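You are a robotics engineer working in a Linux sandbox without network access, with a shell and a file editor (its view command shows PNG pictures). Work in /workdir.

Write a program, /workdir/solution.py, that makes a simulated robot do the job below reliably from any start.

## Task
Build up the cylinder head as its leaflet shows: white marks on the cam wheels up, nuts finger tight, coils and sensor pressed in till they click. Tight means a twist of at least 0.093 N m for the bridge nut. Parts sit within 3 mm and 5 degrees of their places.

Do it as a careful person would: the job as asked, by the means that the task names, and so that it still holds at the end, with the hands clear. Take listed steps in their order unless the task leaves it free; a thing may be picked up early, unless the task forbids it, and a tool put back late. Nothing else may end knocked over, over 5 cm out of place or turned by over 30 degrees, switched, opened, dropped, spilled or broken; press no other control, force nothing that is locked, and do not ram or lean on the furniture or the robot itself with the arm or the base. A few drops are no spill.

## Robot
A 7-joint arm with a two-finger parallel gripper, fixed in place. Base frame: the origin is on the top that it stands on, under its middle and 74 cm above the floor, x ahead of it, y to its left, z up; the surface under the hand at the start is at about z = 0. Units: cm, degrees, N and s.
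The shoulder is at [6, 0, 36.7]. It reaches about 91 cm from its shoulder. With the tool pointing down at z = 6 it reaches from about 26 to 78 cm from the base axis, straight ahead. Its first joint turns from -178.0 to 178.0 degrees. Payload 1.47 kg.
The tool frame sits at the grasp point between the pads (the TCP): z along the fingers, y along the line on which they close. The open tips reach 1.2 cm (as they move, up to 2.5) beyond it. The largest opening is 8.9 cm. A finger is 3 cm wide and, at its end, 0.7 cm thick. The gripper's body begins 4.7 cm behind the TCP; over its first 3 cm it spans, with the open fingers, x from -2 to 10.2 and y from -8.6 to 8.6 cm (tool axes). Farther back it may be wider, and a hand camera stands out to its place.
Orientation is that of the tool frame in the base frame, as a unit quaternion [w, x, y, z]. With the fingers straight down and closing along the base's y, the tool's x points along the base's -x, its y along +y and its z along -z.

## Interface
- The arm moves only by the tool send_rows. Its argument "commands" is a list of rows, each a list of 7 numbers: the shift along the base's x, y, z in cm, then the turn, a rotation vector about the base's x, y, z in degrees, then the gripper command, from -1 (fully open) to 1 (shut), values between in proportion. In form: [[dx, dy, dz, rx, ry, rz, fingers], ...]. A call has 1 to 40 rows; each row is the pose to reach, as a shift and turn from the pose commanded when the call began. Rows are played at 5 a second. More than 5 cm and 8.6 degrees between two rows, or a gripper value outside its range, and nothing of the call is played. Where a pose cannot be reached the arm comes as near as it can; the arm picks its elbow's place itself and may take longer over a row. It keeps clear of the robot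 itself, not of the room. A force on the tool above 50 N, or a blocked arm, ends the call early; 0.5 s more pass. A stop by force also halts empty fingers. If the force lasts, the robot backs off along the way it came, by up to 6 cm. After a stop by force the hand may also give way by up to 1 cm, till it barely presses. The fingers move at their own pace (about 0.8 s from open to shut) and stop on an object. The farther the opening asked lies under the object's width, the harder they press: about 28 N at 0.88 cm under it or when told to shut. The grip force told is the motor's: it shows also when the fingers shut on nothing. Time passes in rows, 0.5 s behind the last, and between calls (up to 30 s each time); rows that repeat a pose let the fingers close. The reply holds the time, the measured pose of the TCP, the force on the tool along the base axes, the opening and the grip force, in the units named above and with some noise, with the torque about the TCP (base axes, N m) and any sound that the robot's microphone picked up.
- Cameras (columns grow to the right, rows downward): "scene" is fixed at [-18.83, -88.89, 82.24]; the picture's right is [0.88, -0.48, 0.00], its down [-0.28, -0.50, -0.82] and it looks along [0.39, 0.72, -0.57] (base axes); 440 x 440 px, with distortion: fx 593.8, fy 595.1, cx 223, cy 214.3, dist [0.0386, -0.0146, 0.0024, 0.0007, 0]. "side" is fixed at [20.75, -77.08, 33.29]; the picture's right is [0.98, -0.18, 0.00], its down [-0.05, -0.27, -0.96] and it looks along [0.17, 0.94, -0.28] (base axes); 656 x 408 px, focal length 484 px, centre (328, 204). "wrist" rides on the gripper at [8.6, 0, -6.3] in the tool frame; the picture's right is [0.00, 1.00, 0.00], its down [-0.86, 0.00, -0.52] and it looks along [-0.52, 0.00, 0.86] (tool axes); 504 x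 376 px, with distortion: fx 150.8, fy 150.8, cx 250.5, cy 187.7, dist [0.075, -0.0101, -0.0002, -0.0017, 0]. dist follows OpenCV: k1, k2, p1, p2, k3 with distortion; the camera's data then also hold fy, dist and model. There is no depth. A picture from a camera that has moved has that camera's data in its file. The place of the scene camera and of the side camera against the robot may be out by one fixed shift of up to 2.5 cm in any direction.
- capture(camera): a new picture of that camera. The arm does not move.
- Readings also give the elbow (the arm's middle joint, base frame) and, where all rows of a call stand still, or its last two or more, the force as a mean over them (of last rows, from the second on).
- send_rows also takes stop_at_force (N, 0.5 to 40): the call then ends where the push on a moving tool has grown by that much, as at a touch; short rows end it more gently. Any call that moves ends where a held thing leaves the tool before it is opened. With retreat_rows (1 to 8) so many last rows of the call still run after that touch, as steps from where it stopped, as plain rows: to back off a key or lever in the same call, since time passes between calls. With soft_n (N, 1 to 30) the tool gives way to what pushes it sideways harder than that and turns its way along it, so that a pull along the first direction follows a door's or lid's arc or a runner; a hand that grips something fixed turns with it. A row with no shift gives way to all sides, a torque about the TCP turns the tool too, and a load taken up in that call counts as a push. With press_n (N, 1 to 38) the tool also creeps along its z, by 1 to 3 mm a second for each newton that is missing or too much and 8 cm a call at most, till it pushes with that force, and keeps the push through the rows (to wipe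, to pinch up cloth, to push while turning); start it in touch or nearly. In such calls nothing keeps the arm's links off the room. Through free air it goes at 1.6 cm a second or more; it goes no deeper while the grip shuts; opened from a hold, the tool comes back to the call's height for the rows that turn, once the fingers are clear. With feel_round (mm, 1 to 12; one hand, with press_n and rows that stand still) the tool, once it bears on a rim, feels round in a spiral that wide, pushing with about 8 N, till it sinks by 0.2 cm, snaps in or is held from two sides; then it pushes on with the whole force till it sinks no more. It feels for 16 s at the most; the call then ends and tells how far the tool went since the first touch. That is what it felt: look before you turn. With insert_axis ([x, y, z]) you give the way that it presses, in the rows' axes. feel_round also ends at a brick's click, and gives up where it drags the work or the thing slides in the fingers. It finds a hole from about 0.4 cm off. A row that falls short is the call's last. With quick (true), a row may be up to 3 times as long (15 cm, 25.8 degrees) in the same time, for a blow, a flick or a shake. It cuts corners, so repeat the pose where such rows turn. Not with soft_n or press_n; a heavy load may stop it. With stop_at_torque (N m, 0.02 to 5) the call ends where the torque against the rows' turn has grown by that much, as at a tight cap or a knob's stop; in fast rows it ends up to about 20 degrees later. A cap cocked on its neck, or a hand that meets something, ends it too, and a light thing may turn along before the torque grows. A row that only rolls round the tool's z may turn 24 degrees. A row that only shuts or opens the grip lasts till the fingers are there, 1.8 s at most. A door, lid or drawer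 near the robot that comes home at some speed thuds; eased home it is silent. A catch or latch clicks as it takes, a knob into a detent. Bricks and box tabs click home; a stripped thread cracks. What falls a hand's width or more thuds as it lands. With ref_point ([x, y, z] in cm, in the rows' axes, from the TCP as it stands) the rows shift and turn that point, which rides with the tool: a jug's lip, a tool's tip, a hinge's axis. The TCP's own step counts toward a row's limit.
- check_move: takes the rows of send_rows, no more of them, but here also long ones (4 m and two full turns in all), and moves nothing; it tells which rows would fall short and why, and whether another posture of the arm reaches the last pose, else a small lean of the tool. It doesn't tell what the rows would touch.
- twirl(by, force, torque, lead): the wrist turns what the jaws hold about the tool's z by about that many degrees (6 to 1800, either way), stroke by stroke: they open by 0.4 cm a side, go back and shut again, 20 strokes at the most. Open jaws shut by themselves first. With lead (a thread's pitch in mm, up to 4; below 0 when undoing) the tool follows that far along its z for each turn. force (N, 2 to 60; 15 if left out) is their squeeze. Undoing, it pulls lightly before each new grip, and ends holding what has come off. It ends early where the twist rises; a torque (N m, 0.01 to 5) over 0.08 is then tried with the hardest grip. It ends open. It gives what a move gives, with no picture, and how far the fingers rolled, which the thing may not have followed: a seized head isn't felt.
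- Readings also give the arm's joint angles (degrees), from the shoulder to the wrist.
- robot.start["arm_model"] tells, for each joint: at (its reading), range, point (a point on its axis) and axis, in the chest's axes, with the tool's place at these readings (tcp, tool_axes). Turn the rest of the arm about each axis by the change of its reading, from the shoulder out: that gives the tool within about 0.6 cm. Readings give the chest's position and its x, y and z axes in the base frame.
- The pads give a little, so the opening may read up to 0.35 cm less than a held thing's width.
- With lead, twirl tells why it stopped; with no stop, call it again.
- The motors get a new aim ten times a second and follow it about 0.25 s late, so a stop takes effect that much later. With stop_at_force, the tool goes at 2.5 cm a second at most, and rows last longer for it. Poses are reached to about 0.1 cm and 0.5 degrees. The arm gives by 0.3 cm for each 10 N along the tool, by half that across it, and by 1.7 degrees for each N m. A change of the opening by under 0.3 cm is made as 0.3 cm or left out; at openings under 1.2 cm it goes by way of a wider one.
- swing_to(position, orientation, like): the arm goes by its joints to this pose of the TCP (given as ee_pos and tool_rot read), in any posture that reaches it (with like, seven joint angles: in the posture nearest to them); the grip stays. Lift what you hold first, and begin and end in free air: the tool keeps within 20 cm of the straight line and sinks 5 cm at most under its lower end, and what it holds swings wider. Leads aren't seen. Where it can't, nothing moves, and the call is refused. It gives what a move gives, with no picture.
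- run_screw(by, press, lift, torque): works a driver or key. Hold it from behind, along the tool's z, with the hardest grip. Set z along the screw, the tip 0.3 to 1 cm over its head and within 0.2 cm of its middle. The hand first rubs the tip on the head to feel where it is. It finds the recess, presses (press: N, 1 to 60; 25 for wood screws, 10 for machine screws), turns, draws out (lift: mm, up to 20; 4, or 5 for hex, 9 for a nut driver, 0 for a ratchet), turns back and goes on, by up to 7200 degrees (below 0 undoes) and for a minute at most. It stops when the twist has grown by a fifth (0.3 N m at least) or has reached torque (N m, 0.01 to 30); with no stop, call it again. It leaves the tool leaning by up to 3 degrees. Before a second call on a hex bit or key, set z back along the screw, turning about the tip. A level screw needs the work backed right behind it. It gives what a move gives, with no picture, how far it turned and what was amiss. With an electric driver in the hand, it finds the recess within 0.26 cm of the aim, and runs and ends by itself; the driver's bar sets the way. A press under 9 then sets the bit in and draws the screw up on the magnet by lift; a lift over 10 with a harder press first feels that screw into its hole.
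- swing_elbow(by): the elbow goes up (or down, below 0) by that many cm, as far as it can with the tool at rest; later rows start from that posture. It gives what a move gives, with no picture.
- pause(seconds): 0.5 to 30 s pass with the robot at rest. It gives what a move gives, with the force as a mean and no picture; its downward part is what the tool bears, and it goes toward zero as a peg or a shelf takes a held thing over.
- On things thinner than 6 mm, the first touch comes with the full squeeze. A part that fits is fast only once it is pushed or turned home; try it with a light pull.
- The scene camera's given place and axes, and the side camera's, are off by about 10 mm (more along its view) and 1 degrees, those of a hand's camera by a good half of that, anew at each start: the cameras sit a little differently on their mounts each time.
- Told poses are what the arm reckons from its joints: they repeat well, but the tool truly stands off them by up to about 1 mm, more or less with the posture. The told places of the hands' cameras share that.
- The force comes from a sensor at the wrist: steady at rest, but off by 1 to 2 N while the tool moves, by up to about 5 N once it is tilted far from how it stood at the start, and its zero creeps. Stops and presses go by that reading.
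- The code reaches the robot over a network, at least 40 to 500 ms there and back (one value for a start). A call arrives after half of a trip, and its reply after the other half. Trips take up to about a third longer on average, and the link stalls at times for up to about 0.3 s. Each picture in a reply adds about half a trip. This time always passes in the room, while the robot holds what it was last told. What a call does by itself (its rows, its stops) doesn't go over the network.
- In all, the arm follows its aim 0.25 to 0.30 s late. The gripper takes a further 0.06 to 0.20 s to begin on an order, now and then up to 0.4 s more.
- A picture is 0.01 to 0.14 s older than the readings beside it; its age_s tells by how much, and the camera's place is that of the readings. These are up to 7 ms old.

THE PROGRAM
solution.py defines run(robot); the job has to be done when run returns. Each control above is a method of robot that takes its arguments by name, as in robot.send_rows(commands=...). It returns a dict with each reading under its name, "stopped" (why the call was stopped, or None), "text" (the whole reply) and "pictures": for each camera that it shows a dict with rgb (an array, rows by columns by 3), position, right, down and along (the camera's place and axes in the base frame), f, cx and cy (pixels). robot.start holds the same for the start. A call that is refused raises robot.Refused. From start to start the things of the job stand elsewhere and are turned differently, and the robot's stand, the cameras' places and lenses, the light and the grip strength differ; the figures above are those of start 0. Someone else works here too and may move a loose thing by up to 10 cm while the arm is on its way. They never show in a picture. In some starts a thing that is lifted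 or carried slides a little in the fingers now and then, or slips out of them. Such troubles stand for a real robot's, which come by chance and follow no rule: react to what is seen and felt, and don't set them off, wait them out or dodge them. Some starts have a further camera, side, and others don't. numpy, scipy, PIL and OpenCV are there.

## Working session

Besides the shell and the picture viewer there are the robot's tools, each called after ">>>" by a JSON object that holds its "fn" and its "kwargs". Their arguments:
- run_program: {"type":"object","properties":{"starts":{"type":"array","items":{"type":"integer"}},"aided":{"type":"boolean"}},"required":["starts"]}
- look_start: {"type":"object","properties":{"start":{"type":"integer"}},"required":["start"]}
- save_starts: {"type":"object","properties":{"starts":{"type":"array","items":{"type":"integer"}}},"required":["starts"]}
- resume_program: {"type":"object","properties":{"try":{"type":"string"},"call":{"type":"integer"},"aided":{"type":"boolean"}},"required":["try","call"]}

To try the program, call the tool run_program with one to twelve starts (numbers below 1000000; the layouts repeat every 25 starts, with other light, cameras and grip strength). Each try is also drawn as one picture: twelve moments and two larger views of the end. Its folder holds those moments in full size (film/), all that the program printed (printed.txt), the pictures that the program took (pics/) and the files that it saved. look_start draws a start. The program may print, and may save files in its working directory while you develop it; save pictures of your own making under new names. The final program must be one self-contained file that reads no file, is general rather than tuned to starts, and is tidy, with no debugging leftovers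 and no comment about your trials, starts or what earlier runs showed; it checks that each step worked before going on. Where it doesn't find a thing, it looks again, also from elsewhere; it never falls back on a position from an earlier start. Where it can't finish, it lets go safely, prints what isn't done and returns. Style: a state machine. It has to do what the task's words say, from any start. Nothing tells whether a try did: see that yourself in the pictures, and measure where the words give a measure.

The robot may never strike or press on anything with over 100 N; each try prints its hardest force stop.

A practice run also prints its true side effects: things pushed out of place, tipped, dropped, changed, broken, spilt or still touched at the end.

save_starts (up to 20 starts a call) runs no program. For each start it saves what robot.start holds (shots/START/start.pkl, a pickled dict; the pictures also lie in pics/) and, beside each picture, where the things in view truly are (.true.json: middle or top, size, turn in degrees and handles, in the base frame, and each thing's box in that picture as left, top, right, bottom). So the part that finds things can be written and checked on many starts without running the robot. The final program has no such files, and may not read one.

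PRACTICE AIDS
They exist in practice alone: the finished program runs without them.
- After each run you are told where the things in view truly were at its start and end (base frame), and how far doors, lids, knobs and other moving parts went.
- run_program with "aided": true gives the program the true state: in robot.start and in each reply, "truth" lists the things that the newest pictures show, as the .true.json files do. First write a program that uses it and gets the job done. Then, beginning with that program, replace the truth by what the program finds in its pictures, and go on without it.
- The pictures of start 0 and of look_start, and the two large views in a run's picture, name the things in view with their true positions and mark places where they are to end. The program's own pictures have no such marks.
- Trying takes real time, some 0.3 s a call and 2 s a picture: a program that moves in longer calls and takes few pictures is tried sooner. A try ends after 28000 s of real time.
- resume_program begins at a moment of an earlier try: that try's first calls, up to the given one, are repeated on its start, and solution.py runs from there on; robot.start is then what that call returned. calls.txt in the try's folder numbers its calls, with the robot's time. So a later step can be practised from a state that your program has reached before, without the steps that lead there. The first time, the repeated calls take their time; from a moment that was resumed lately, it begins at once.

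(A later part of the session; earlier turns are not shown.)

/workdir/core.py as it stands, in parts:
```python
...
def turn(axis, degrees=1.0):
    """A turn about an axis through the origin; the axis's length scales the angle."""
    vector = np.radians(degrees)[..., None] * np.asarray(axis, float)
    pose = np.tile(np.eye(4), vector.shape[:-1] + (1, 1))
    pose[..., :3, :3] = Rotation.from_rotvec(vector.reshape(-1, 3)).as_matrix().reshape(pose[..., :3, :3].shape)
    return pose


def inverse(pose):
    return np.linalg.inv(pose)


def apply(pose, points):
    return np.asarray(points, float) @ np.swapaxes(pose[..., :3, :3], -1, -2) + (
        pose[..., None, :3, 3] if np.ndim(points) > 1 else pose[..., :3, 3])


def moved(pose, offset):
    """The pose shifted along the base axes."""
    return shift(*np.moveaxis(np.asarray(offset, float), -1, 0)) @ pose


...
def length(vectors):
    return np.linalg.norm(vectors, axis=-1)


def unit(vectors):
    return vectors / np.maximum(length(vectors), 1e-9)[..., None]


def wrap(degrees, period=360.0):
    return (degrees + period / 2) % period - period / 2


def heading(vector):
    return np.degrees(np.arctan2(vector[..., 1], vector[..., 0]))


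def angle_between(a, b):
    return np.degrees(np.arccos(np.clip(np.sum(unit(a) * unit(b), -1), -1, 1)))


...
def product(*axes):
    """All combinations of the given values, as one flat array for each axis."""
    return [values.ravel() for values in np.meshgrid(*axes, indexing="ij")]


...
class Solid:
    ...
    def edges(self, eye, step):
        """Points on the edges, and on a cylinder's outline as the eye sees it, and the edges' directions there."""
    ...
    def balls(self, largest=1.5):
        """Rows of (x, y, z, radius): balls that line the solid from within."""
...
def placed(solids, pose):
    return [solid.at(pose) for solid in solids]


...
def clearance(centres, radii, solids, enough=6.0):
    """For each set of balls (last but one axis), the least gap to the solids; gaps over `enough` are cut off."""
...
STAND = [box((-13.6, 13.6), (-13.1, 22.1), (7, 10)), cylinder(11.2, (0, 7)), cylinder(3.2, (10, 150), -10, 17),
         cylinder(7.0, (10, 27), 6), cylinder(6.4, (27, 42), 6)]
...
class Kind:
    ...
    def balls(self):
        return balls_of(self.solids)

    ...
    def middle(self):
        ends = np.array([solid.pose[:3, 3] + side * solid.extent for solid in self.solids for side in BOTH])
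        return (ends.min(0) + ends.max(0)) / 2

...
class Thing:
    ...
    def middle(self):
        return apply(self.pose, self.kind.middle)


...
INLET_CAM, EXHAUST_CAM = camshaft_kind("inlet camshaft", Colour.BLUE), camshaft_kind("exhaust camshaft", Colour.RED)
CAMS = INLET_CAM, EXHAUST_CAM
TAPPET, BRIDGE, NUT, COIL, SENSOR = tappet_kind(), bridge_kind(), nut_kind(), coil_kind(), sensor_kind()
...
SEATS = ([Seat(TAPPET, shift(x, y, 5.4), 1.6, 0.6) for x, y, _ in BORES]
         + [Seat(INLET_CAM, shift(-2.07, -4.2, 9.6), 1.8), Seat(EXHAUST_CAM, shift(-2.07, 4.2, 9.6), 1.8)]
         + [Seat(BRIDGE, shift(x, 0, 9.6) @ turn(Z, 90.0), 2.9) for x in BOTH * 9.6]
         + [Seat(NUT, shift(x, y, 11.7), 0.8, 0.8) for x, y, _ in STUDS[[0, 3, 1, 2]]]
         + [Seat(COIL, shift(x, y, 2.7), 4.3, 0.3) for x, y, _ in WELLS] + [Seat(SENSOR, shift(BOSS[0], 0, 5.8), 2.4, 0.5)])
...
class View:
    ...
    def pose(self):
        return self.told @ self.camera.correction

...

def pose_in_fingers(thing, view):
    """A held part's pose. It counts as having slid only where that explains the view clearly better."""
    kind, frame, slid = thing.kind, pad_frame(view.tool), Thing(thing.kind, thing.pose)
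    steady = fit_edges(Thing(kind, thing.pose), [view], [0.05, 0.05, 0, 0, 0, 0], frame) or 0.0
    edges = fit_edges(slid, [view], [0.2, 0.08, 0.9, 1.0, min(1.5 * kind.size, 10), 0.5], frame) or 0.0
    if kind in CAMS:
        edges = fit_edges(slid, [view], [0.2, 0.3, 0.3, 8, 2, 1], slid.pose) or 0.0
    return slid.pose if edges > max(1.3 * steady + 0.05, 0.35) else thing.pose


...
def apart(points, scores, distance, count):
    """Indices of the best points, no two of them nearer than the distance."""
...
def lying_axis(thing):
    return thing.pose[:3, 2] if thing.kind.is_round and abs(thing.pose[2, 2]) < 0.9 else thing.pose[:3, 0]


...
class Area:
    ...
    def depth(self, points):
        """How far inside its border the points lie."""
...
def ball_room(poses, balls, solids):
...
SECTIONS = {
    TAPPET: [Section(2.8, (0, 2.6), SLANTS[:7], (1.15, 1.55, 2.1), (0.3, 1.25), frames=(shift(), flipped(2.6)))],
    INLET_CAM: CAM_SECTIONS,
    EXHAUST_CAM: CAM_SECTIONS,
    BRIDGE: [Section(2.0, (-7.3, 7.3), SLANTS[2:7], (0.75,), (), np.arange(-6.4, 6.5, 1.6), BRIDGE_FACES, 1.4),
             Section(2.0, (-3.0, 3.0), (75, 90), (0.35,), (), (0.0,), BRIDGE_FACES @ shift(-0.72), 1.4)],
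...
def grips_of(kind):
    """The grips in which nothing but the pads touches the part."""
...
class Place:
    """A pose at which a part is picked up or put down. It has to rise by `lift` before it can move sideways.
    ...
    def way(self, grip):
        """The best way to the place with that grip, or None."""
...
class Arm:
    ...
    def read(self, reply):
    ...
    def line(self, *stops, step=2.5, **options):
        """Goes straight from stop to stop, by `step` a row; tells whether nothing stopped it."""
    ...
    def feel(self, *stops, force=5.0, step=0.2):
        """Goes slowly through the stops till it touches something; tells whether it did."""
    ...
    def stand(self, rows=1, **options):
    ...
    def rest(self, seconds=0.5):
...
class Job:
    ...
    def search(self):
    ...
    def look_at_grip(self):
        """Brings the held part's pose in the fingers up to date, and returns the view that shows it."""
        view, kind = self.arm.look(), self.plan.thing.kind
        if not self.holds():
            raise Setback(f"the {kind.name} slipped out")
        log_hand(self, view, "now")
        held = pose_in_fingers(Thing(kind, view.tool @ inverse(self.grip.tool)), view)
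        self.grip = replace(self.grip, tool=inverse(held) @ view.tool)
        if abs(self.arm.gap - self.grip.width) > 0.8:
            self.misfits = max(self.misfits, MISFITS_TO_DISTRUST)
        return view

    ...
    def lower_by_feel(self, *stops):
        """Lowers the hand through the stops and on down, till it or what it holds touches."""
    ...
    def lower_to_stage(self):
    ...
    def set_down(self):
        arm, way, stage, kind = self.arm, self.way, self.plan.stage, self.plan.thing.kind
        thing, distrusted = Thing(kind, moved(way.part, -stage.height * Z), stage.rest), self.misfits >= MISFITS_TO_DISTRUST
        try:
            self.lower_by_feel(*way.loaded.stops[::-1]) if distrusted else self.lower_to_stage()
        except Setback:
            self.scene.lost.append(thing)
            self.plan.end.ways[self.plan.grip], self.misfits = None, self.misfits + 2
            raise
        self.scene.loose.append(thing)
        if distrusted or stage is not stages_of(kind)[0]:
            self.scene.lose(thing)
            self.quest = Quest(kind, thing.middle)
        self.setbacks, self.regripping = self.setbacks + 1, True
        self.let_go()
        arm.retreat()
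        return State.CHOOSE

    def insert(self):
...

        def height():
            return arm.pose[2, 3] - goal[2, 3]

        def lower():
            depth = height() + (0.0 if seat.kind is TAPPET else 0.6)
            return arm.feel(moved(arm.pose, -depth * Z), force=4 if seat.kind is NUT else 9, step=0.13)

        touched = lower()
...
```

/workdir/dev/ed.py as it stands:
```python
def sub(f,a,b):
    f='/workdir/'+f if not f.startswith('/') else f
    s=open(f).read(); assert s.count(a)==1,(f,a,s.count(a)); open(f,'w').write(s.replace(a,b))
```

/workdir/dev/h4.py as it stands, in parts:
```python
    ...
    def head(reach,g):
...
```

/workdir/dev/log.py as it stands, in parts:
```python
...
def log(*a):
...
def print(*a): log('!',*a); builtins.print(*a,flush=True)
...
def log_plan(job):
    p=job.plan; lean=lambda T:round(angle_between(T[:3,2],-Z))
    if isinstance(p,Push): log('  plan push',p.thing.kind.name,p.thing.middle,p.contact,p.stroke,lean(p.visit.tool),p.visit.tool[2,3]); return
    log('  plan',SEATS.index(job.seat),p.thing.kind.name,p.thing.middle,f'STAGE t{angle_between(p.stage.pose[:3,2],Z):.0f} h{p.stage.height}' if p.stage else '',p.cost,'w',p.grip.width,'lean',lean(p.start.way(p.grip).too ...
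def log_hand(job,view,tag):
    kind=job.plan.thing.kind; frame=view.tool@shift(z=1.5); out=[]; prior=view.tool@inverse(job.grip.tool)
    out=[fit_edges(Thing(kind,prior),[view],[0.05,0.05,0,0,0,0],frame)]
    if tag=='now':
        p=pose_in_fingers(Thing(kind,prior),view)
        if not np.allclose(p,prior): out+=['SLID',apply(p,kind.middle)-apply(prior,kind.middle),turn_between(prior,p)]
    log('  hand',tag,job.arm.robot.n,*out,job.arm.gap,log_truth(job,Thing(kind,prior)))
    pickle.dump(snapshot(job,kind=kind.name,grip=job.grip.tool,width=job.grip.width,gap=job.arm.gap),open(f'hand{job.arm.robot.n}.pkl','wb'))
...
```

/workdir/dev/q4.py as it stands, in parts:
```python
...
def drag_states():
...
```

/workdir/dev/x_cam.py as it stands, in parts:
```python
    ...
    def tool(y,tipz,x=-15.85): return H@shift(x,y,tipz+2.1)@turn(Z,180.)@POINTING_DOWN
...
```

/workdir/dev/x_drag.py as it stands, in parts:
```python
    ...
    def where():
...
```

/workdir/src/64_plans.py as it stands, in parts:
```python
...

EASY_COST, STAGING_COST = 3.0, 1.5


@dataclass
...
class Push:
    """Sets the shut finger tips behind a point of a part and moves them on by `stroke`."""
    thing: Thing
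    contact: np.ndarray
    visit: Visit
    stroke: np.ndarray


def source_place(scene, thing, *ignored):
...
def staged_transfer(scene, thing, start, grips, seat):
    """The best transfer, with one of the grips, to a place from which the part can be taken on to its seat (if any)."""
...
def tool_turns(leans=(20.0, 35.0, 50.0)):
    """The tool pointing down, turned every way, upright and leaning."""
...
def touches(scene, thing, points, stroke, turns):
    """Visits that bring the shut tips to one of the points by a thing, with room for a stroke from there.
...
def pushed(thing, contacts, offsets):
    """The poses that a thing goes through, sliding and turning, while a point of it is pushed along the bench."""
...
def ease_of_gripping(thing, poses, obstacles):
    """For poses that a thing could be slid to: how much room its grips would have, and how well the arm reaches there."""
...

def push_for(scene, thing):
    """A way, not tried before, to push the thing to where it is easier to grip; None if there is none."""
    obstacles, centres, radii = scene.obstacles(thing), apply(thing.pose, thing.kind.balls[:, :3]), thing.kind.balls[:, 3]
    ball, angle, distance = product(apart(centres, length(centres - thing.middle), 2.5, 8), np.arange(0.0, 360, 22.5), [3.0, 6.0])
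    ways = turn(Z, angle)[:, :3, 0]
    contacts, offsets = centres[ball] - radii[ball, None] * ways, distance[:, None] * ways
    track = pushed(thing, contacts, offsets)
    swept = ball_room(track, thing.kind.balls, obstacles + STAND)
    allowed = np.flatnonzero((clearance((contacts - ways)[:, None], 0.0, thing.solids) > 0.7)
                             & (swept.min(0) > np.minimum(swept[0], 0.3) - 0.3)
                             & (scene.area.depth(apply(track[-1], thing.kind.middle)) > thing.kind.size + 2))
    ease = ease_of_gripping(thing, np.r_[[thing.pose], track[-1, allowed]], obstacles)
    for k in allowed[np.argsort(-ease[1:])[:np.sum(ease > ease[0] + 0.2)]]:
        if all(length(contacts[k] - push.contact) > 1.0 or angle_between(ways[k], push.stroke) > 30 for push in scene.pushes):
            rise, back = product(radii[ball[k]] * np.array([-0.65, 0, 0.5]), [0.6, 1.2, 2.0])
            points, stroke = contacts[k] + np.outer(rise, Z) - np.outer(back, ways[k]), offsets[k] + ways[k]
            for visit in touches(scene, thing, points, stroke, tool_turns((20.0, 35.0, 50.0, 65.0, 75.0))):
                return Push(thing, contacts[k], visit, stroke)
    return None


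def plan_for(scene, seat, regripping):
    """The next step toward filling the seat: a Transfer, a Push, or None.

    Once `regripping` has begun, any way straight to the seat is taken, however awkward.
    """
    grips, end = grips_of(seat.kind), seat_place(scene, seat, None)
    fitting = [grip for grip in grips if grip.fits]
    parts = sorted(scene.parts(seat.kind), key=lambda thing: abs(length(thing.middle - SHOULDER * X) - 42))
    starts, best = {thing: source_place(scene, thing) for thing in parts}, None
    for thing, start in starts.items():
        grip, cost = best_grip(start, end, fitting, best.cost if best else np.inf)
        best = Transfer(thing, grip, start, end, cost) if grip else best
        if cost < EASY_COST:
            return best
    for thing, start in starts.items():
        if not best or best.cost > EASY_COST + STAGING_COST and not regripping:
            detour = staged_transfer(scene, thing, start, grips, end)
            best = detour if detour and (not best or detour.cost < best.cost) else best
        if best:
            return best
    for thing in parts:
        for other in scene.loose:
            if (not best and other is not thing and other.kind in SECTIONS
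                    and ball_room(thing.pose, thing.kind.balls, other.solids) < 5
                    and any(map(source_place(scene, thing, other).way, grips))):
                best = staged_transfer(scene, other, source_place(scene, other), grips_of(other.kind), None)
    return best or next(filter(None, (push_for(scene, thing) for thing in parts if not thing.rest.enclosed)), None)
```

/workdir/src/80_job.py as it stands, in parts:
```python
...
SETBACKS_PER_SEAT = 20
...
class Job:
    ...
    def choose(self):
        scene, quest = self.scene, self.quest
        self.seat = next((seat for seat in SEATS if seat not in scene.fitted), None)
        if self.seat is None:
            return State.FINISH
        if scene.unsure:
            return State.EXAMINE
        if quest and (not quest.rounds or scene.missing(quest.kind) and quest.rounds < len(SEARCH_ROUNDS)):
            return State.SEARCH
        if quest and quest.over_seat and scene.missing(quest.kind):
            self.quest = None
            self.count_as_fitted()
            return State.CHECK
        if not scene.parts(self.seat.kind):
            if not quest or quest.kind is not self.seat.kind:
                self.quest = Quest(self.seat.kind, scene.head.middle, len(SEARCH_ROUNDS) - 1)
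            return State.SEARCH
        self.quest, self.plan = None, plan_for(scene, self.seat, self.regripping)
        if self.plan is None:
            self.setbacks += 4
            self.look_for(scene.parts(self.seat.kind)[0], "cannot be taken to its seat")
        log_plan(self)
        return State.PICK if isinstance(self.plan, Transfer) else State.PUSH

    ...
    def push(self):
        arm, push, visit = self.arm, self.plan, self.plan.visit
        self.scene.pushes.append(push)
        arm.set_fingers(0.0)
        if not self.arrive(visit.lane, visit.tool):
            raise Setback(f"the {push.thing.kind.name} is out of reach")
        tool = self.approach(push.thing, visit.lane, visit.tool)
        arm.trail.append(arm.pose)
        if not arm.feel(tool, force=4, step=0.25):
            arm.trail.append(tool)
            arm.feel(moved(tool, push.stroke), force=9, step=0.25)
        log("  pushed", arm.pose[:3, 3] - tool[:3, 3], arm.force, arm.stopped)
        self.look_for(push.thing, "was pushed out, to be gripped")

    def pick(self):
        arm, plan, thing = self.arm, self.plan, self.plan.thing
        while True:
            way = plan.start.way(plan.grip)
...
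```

```bash
cd /workdir/dev && cat x_drag.py | head -50; cat > e.py <<'E'
from ed import sub
f='/workdir/src/64_plans.py'; s=open(f).read()
a=s.index('def push_for(scene, thing):'); b=s.index('def plan_for')
s=s[:a]+'''def pushes(scene, thing):
    """Ways to push the thing to where it is easier to grip, the best first.

    The finger tips go behind it. Where they have no room for that, they draw it a short way by its top.
    """
    obstacles, centres, radii = scene.obstacles(thing), apply(thing.pose, thing.kind.balls[:, :3]), thing.kind.balls[:, 3]
    ball, angle, mode = product(apart(centres, length(centres - thing.middle), 2.5, 8), np.arange(0.0, 360, 22.5), range(3))
    ways, by_top = turn(Z, angle)[:, :3, 0], mode == 2
    normals, offsets = np.where(by_top[:, None], Z, -ways), np.where(mode[:, None], 3.0, 6.0) * ways
    contacts = centres[ball] + radii[ball, None] * normals
    track = pushed(thing, contacts, offsets)
    swept = ball_room(track, thing.kind.balls, obstacles + STAND)
    allowed = np.flatnonzero((clearance((contacts + normals)[:, None], 0.0, thing.solids) > 0.7)
                             & (swept.min(0) > np.minimum(swept[0], 0.3) - 0.3)
                             & (scene.area.depth(apply(track[-1], thing.kind.middle)) > thing.kind.size + 2))
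    ease = ease_of_gripping(thing, np.r_[[thing.pose], track[-1, allowed]], obstacles)
    gains = (ease[1:] - ease[0]) * np.where(by_top[allowed], 0.4, 1.0)
    rise, back = product([-0.65, 0.0, 0.5], [0.6, 1.2, 2.0])
    for k in allowed[np.argsort(-gains)[:np.sum(gains > 0.15)]]:
        points, stroke = contacts[k] + np.outer(rise * radii[ball[k]], Z) - np.outer(back, ways[k]), offsets[k] + ways[k]
        if by_top[k]:
            points, stroke = contacts[k] + np.array([0.3 * Z - 0.25 * ways[k]]), offsets[k] - 0.6 * Z
        for visit in itertools.islice(touches(scene, thing, points, stroke, tool_turns(PUSHING_LEANS)), 1):
            yield Push(thing, contacts[k], visit, stroke, by_top[k])


def push_for(scene, thing):
    """The best push that has not been tried yet, or None."""
    def is_new(push):
        return all(length(push.contact - old.contact) > 1.0 or angle_between(push.stroke, old.stroke) > 30 for old in scene.pushes)

    return None if thing.rest.enclosed else next(filter(is_new, pushes(scene, thing)), None)


def clearing_step(scene):
    """A step toward getting a part out of a place where the fitted camshafts would keep the hand from it, or None."""
    cams = [solid for seat in SEATS if seat.kind in CAMS for solid in placed(seat.kind.solids, scene.head.pose @ seat.pose)]
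    for thing in scene.loose:
        if thing.kind in SECTIONS and length(thing.middle - scene.head.middle) < 30:
            start, grips = source_place(scene, thing), grips_of(thing.kind)
            if not any(map(Place(thing.kind, thing.pose, start.obstacles + cams, start.lift).way, grips)):
                if step := staged_transfer(scene, thing, start, grips, None) or push_for(scene, thing):
                    return step
    return None


'''+s[b:]
s=s.replace('''    """Sets the shut finger tips behind a point of a part and moves them on by `stroke`."""''','''    """Sets the shut finger tips behind a point of a part, or on its top, and moves them on by `stroke`."""''')
s=s.replace('''    stroke: np.ndarray
''','''    stroke: np.ndarray
    by_top: bool
''').replace(' for thing in parts if not thing.rest.enclosed)',' for thing in parts)').replace('''EASY_COST, STAGING_COST = 3.0, 1.5
''','''EASY_COST, STAGING_COST = 3.0, 1.5
PUSHING_LEANS = (20.0, 35.0, 50.0, 65.0, 75.0)
''')
open(f,'w').write(s)
sub('src/80_job.py','''            arm.trail.append(tool)
            arm.feel(moved(tool, push.stroke), force=9, step=0.25)
''','''            arm.trail.append(tool)
            if not push.by_top:
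                arm.feel(moved(tool, push.stroke), force=9, step=0.25)
            elif arm.feel(moved(tool, -0.9 * Z), force=3, step=0.1):
                arm.trail.append(moved(tool, push.stroke * [1, 1, 0]))
                arm.stand(4, press_n=4, insert_axis=[0, 0, -1])
                arm.line(moved(arm.pose, push.stroke * [1, 1, 0]), step=0.3, press_n=4, insert_axis=[0, 0, -1])
''')
sub('src/80_job.py','''        self.quest, self.plan = None, plan_for(scene, self.seat, self.regripping)
''','''        clearing = self.seat.kind is INLET_CAM and self.setbacks < SETBACKS_PER_SEAT / 2 and clearing_step(scene)
        self.quest, self.plan = None, clearing or plan_for(scene, self.seat, self.regripping)
''')
sub('dev/log.py',"lean(p.visit.tool),p.visit.tool[2,3])","lean(p.visit.tool),p.visit.tool[2,3],'top'*int(p.by_top))")
E
python3 e.py; cd ..; ./build.sh dev/log.py; cd dev; cat > r7.py <<'E'
from vis import *
from q4 import drag_states
def solve(sc,fn,most=6):
    out=[]
    for step in range(most):
        t0=time.time(); p=fn(); dt=time.time()-t0
        if not isinstance(p,Push):
            out.append(('OK '+p.thing.kind.name if p else 'NONE')+(' stage' if p and p.stage else '')+' %.0fs'%dt); return p is not None,out
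        sc.pushes.append(p); d=unit(p.stroke*[1,1,0]); h0=heading(lying_axis(p.thing))
        p.thing.pose=pushed(p.thing,p.contact[None],(p.stroke*[.8,.8,0] if p.by_top else p.stroke-d)[None])[-1,0]
        out.append(f'{"top" if p.by_top else "push"} {p.thing.kind.name} c{p.contact} s{p.stroke[:2]} lean{angle_between(p.visit.tool[:3,2],-Z):.0f} -> {p.thing.middle[:2]} turn{wrap(heading(lying_axis(p.thing))-h0):.0f} {dt:.0f}s')
    return False,out
if __name__=='__main__':
  for d,n,sc,seat,t in drag_states():
    sc.loose=[x for x in sc.loose if x.kind is not t.kind or x is t]; p0=t.pose
    ok,out=solve(sc,lambda:plan_for(sc,seat,False)); print(d,t.kind.name,ok); print('   '+'\n   '.join(out))
    t.pose=p0; sc.pushes=[]; sc.fitted={s:x for s,x in sc.fitted.items() if s.kind is TAPPET}
    ok,out=solve(sc,lambda:clearing_step(sc)); print('  early:'); print('   '+'\n   '.join(out))
E
OMP_NUM_THREADS=1 python3 r7.py
```

```text
def run(robot):
    s=int(os.getcwd().split('start')[-1]); f={76:'033_start76/state654',77:'033_start77/state775',63:'032_start63/state1007',67:'032_start67/state905'}[s]
    robot=Counting(robot); job=Job(robot); arm=job.arm; D=pickle.load(open(f'/workdir/runs/{f}.pkl','rb')); job.scene,arm.camera=restore(D); sc=job.scene
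    thing=min(sc.parts(BRIDGE),key=lambda t:length(t.middle-6*X)); touch=drag(sc,thing)
    def where():
        arm.look(); T=[t for t in robot.truth if t['name']=='bearing bridge']
        if not T: return ''
        t=min(T,key=lambda t:length(np.array(t['centre'])-thing.middle)); return fmt(np.array(t['centre']))+f" {t['yaw']} t{t['tilt']}"
    arm.go(moved(arm.pose,max(35-arm.pose[2,3],0)*Z)); arm.set_fingers(0.0); job.arrive(touch.lane,touch.tool); job.setbacks=1
    tool=job.approach(thing,touch.lane,touch.tool); arm.descend(tool); log('before',where(),arm.force)
    arm.feel(moved(tool,-1.0*Z),force=3,step=0.1); log('touch',(arm.pose-tool)[:3,3],arm.force,where())
    arm.stand(6,press_n=4,insert_axis=[0,0,-1]); log('pressed',(arm.pose-tool)[:3,3],arm.force,where())
    for k in range(7):
        arm.line(moved(arm.pose,0.6*unit(touch.offset)),step=0.3,press_n=4,insert_axis=[0,0,-1]); log('drag',(arm.pose-tool)[:3,3],arm.force,arm.stopped,where())
    arm.go(moved(arm.pose,1*Z))
2878 solution.py
033_start77 bridge True
   top bridge c[20.55 13.73  2.15] s[1.15 2.77] lean65 -> [19.04 13.77] turn8 23s
   push bridge c[24.37 17.24  1.12] s[-2.68  6.47] lean50 -> [19.53 16.96] turn33 8s
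   OK bridge stage 1s
  early:
   push bridge c[23.34 14.58  1.12] s[0. 7.] lean35 -> [19.84 15.58] turn29 8s
   NONE 1s
033_start76 bridge True
   push bridge c[ 8.65 24.56  0.98] s[0. 7.] lean35 -> [ 7.78 31.41] turn13 6s
   OK bridge 0s
  early:
   NONE 0s
032_start63 bridge True
   push bridge c[15.6  11.13  1.17] s[6.47 2.68] lean50 -> [21.53 14.5 ] turn13 7s
   OK bridge 0s
  early:
   push bridge c[15.6  11.13  1.17] s[6.47 2.68] lean50 -> [21.53 14.5 ] turn13 7s
   NONE 1s
032_start67 bridge True
   push bridge c[16.4  24.28  1.17] s[0. 7.] lean35 -> [15.53 31.13] turn13 7s
   OK bridge 0s
  early:
   push bridge c[16.4  24.28  1.17] s[0. 7.] lean35 -> [15.53 31.13] turn13 7s
   NONE 0s
033_start84 sensor True
   top sensor c[17.14 14.07  2.1 ] s[ 2.12 -2.12] lean65 -> [20.3  11.09] turn2 9s
   OK sensor stage 4s
  early:
   top sensor c[17.14 14.07  2.1 ] s[ 2.12 -2.12] lean65 -> [20.3  11.09] turn2 7s
   NONE 0s
032_start66 inlet camshaft True
   push inlet camshaft c[27.92 62.83  3.46] s[-1.53  3.7 ] lean20 -> [30.32 54.55] turn1 3s
   OK inlet camshaft 0s
  early:
   NONE 0s
```

```bash
cd /workdir/dev && cat > r9.py <<'E'
import glob,re,numpy as np,collections
S=collections.defaultdict(list)
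for d in sorted(glob.glob('../runs/03[23]_start*')):
    kind=None
    for l in open(d+'/log.txt'):
        w=l.split()
        if w[:1]==['plan'] and w[1].isdigit(): kind=w[2]
        if w[:2]==['hand','ref']: ref=w[3]
        if w[:2]==['hand','now']:
            v=0 if w[3]=='None' else float(w[3]); S[kind].append((v,ref,'SLID' in l,d[-2:],w[2],l.strip()[-32:]))
for k,L in S.items():
    a=np.array([x[0] for x in L if not x[2]]); print(k,len(L),np.percentile(a,[1,5,25,50]).round(2))
    for x in sorted(x for x in L if not x[2])[:5]: print('    ',x)
E
python3 r9.py
```

```text
tappet 456 [0.41 0.57 0.67 0.75]
     (0.29, '0.41', False, '62', '618', '.25 2.81 T[-0.00 -0.01 -0.40]t69')
     (0.37, '0.42', False, '81', '676', '6 0.37 2.80 T[0.08 0.05 -0.02]t0')
     (0.37, '0.66', False, '63', '301', '-4.78 2.75 T[-0.03 0.08 -0.15]t1')
     (0.37, '0.66', False, '63', '305', '-4.59 2.75 T[-0.06 0.18 -0.10]t1')
     (0.4, '0.42', False, '81', '671', '71 0.40 2.80 T[0.09 0.11 0.03]t0')
inlet 56 [0.34 0.35 0.48 0.54]
     (0.33, '0.36', False, '81', '735', ' 0.33 3.74 T[-0.41 -0.03 0.03]t5')
     (0.34, '0.33', False, '63', '735', '] 0.55 3.76 T[-0.05 0.40 0.00]t1')
     (0.35, '0.33', False, '63', '739', ' 0.64 3.76 T[-0.07 0.37 -0.04]t2')
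     (0.35, '0.33', False, '63', '743', ' 0.54 3.76 T[-0.08 0.38 -0.02]t2')
     (0.36, '0.40', False, '66', '702', '] 0.49 2.00 T[0.23 0.07 -0.05]t1')
exhaust 54 [0.24 0.33 0.44 0.53]
     (0.24, '0.55', False, '60', '805', '0.61 3.12 T[0.57 -0.13 -0.32]t15')
     (0.24, '0.55', False, '60', '810', '3.45 3.08 T[0.49 -0.09 -0.30]t19')
     (0.25, '0.55', False, '60', '814', '3.15 3.08 T[0.51 -0.12 -0.36]t19')
     (0.38, '0.36', False, '82', '768', '8 0.38 3.84 T[0.33 0.01 -0.06]t3')
     (0.38, '0.49', False, '84', '811', '1 0.38 3.84 T[0.03 0.33 -0.22]t2')
bridge 105 [0.39 0.56 0.67 0.73]
     (0.15, '0.66', False, '81', '986', ' 0.15 1.99 T[1.90 0.26 -2.84]t60')
     (0.39, '0.79', False, '61', '1153', '-1.05 2.00 T[-0.06 0.05 -0.38]t1')
     (0.54, '0.63', False, '81', '933', ' 0.54 1.99 T[-0.03 0.12 -0.05]t0')
     (0.55, '0.63', False, '81', '937', '37 0.55 1.99 T[0.01 0.09 0.07]t0')
     (0.56, '0.53', False, '81', '1092', ' 0.56 1.99 T[-0.08 0.12 -0.01]t0')
nut 217 [0.36 0.41 0.54 0.63]
     (0.14, '0.49', False, '63', '1617', '.78 1.33 T[-13.30 18.96 -5.44]t0')
     (0.32, '0.49', False, '63', '2062', '] 5.00 1.33 T[0.09 0.07 -0.13]t0')
     (0.36, '0.40', False, '81', '1838', '38 0.36 1.47 T[0.04 0.08 0.05]t0')
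     (0.36, '0.66', False, '62', '1573', '] 4.79 1.33 T[0.12 -0.13 0.01]t1')
     (0.37, '0.49', False, '63', '2066', ' 1.32 1.33 T[0.13 -0.02 -0.11]t0')
coil 109 [0.3  0.41 0.51 0.59]
     (0.28, '0.45', False, '63', '2430', '.47 [-0.07 -0.18 0.08] 0.61 2.96')
     (0.3, '0.45', False, '63', '2434', '.47 [-0.08 -0.20 0.09] 0.70 2.96')
     (0.38, '0.45', False, '63', '2423', '40 [0.02 -0.07 -0.02] -0.47 2.96')
     (0.41, '0.44', False, '81', '2086', 'hand now 2086 0.41 3.01')
     (0.41, '0.44', False, '81', '2090', 'hand now 2090 0.41 3.01')
sensor 79 [0.44 0.46 0.6  0.65]
     (0.42, '0.45', False, '62', '2399', '.59 [-0.74 0.05 0.47] -2.00 1.60')
     (0.45, '0.45', False, '62', '2407', '.58 [-0.72 0.04 0.43] -1.44 1.60')
     (0.45, '0.48', False, '81', '2267', 'hand now 2267 0.45 2.59')
     (0.45, '0.52', False, '63', '2518', '51 [-0.25 -0.02 0.22] -2.01 2.52')
     (0.46, '0.48', False, '81', '2263', 'hand now 2263 0.46 2.59')
```

```bash
cd /workdir/dev && cat > e.py <<'E'
from ed import sub
sub('src/50_fit.py','''def pose_in_fingers(thing, view):
    """A held part's pose. It counts as having slid only where that explains the view clearly better."""''','''def seen_in_fingers(thing, view):
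    """A held part, scored by its edges. It counts as having slid only where that explains the view clearly better."""''')
sub('src/50_fit.py','''    return slid.pose if edges > max(1.3 * steady + 0.05, 0.35) else thing.pose''','''    return replace(slid, score=edges) if edges > max(1.3 * steady + 0.05, 0.35) else replace(thing, score=steady)''')
sub('src/80_job.py','''        held = pose_in_fingers(Thing(kind, view.tool @ inverse(self.grip.tool)), view)
        self.grip = replace(self.grip, tool=inverse(held) @ view.tool)
        if abs(self.arm.gap - self.grip.width) > 0.8:''','''        held = seen_in_fingers(Thing(kind, view.tool @ inverse(self.grip.tool)), view)
        self.grip = replace(self.grip, tool=inverse(held.pose) @ view.tool)
        if abs(self.arm.gap - self.grip.width) > 0.8 or held.score < 0.2:''')
sub('dev/log.py','p=pose_in_fingers(Thing(kind,prior),view)','p=seen_in_fingers(Thing(kind,prior),view).pose')
sub('src/80_job.py','''        def height():
            return arm.pose[2, 3] - goal[2, 3]

        def lower():
            depth = height() + (0.0 if seat.kind is TAPPET else 0.6)
            return arm.feel(moved(arm.pose, -depth * Z), force=4 if seat.kind is NUT else 9, step=0.13)
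''','''        idle, (force, step) = arm.force[2], (4, 0.07) if seat.kind is NUT else (9, 0.1)

        def height():
            return arm.pose[2, 3] - goal[2, 3]

        def lower():
            depth = height() + (0.0 if seat.kind is TAPPET else 0.6)
            return arm.feel(moved(arm.pose, -depth * Z), force=force, step=step) or arm.force[2] > idle + 2.5
''')
sub('src/80_job.py','''            self.lower_by_feel(*way.loaded.stops[::-1]) if distrusted else self.lower_to_stage()
''','''            if distrusted:
                self.lower_by_feel(*way.loaded.stops[::-1])
            else:
                self.lower_to_stage()
''')
E
python3 e.py; cd ..; ./build.sh dev/log.py; cat > dev/strip.py <<'E'
"""final build: core.py without the log lines"""
import re,sys
s=open('/workdir/core.py').read()
s=''.join(l for l in s.splitlines(True) if not re.match(r'\s*log(_\w+)?(\(| = )',l))
assert not re.search(r'\blog(_\w+)?\b',s), re.findall(r'.*\blog(?:_\w+)?\b.*',s)
open(sys.argv[1],'w').write(s); compile(s,'s','exec'); print(len(s.splitlines()),'lines; longest',max(map(len,s.splitlines())))
E
python3 dev/strip.py /tmp/final.py; python3 -m pyflakes /tmp/final.py 2>&1 | head
```

```text
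2883 solution.py
2770 lines; longest 134
python3.13: No module named pyflakes
```

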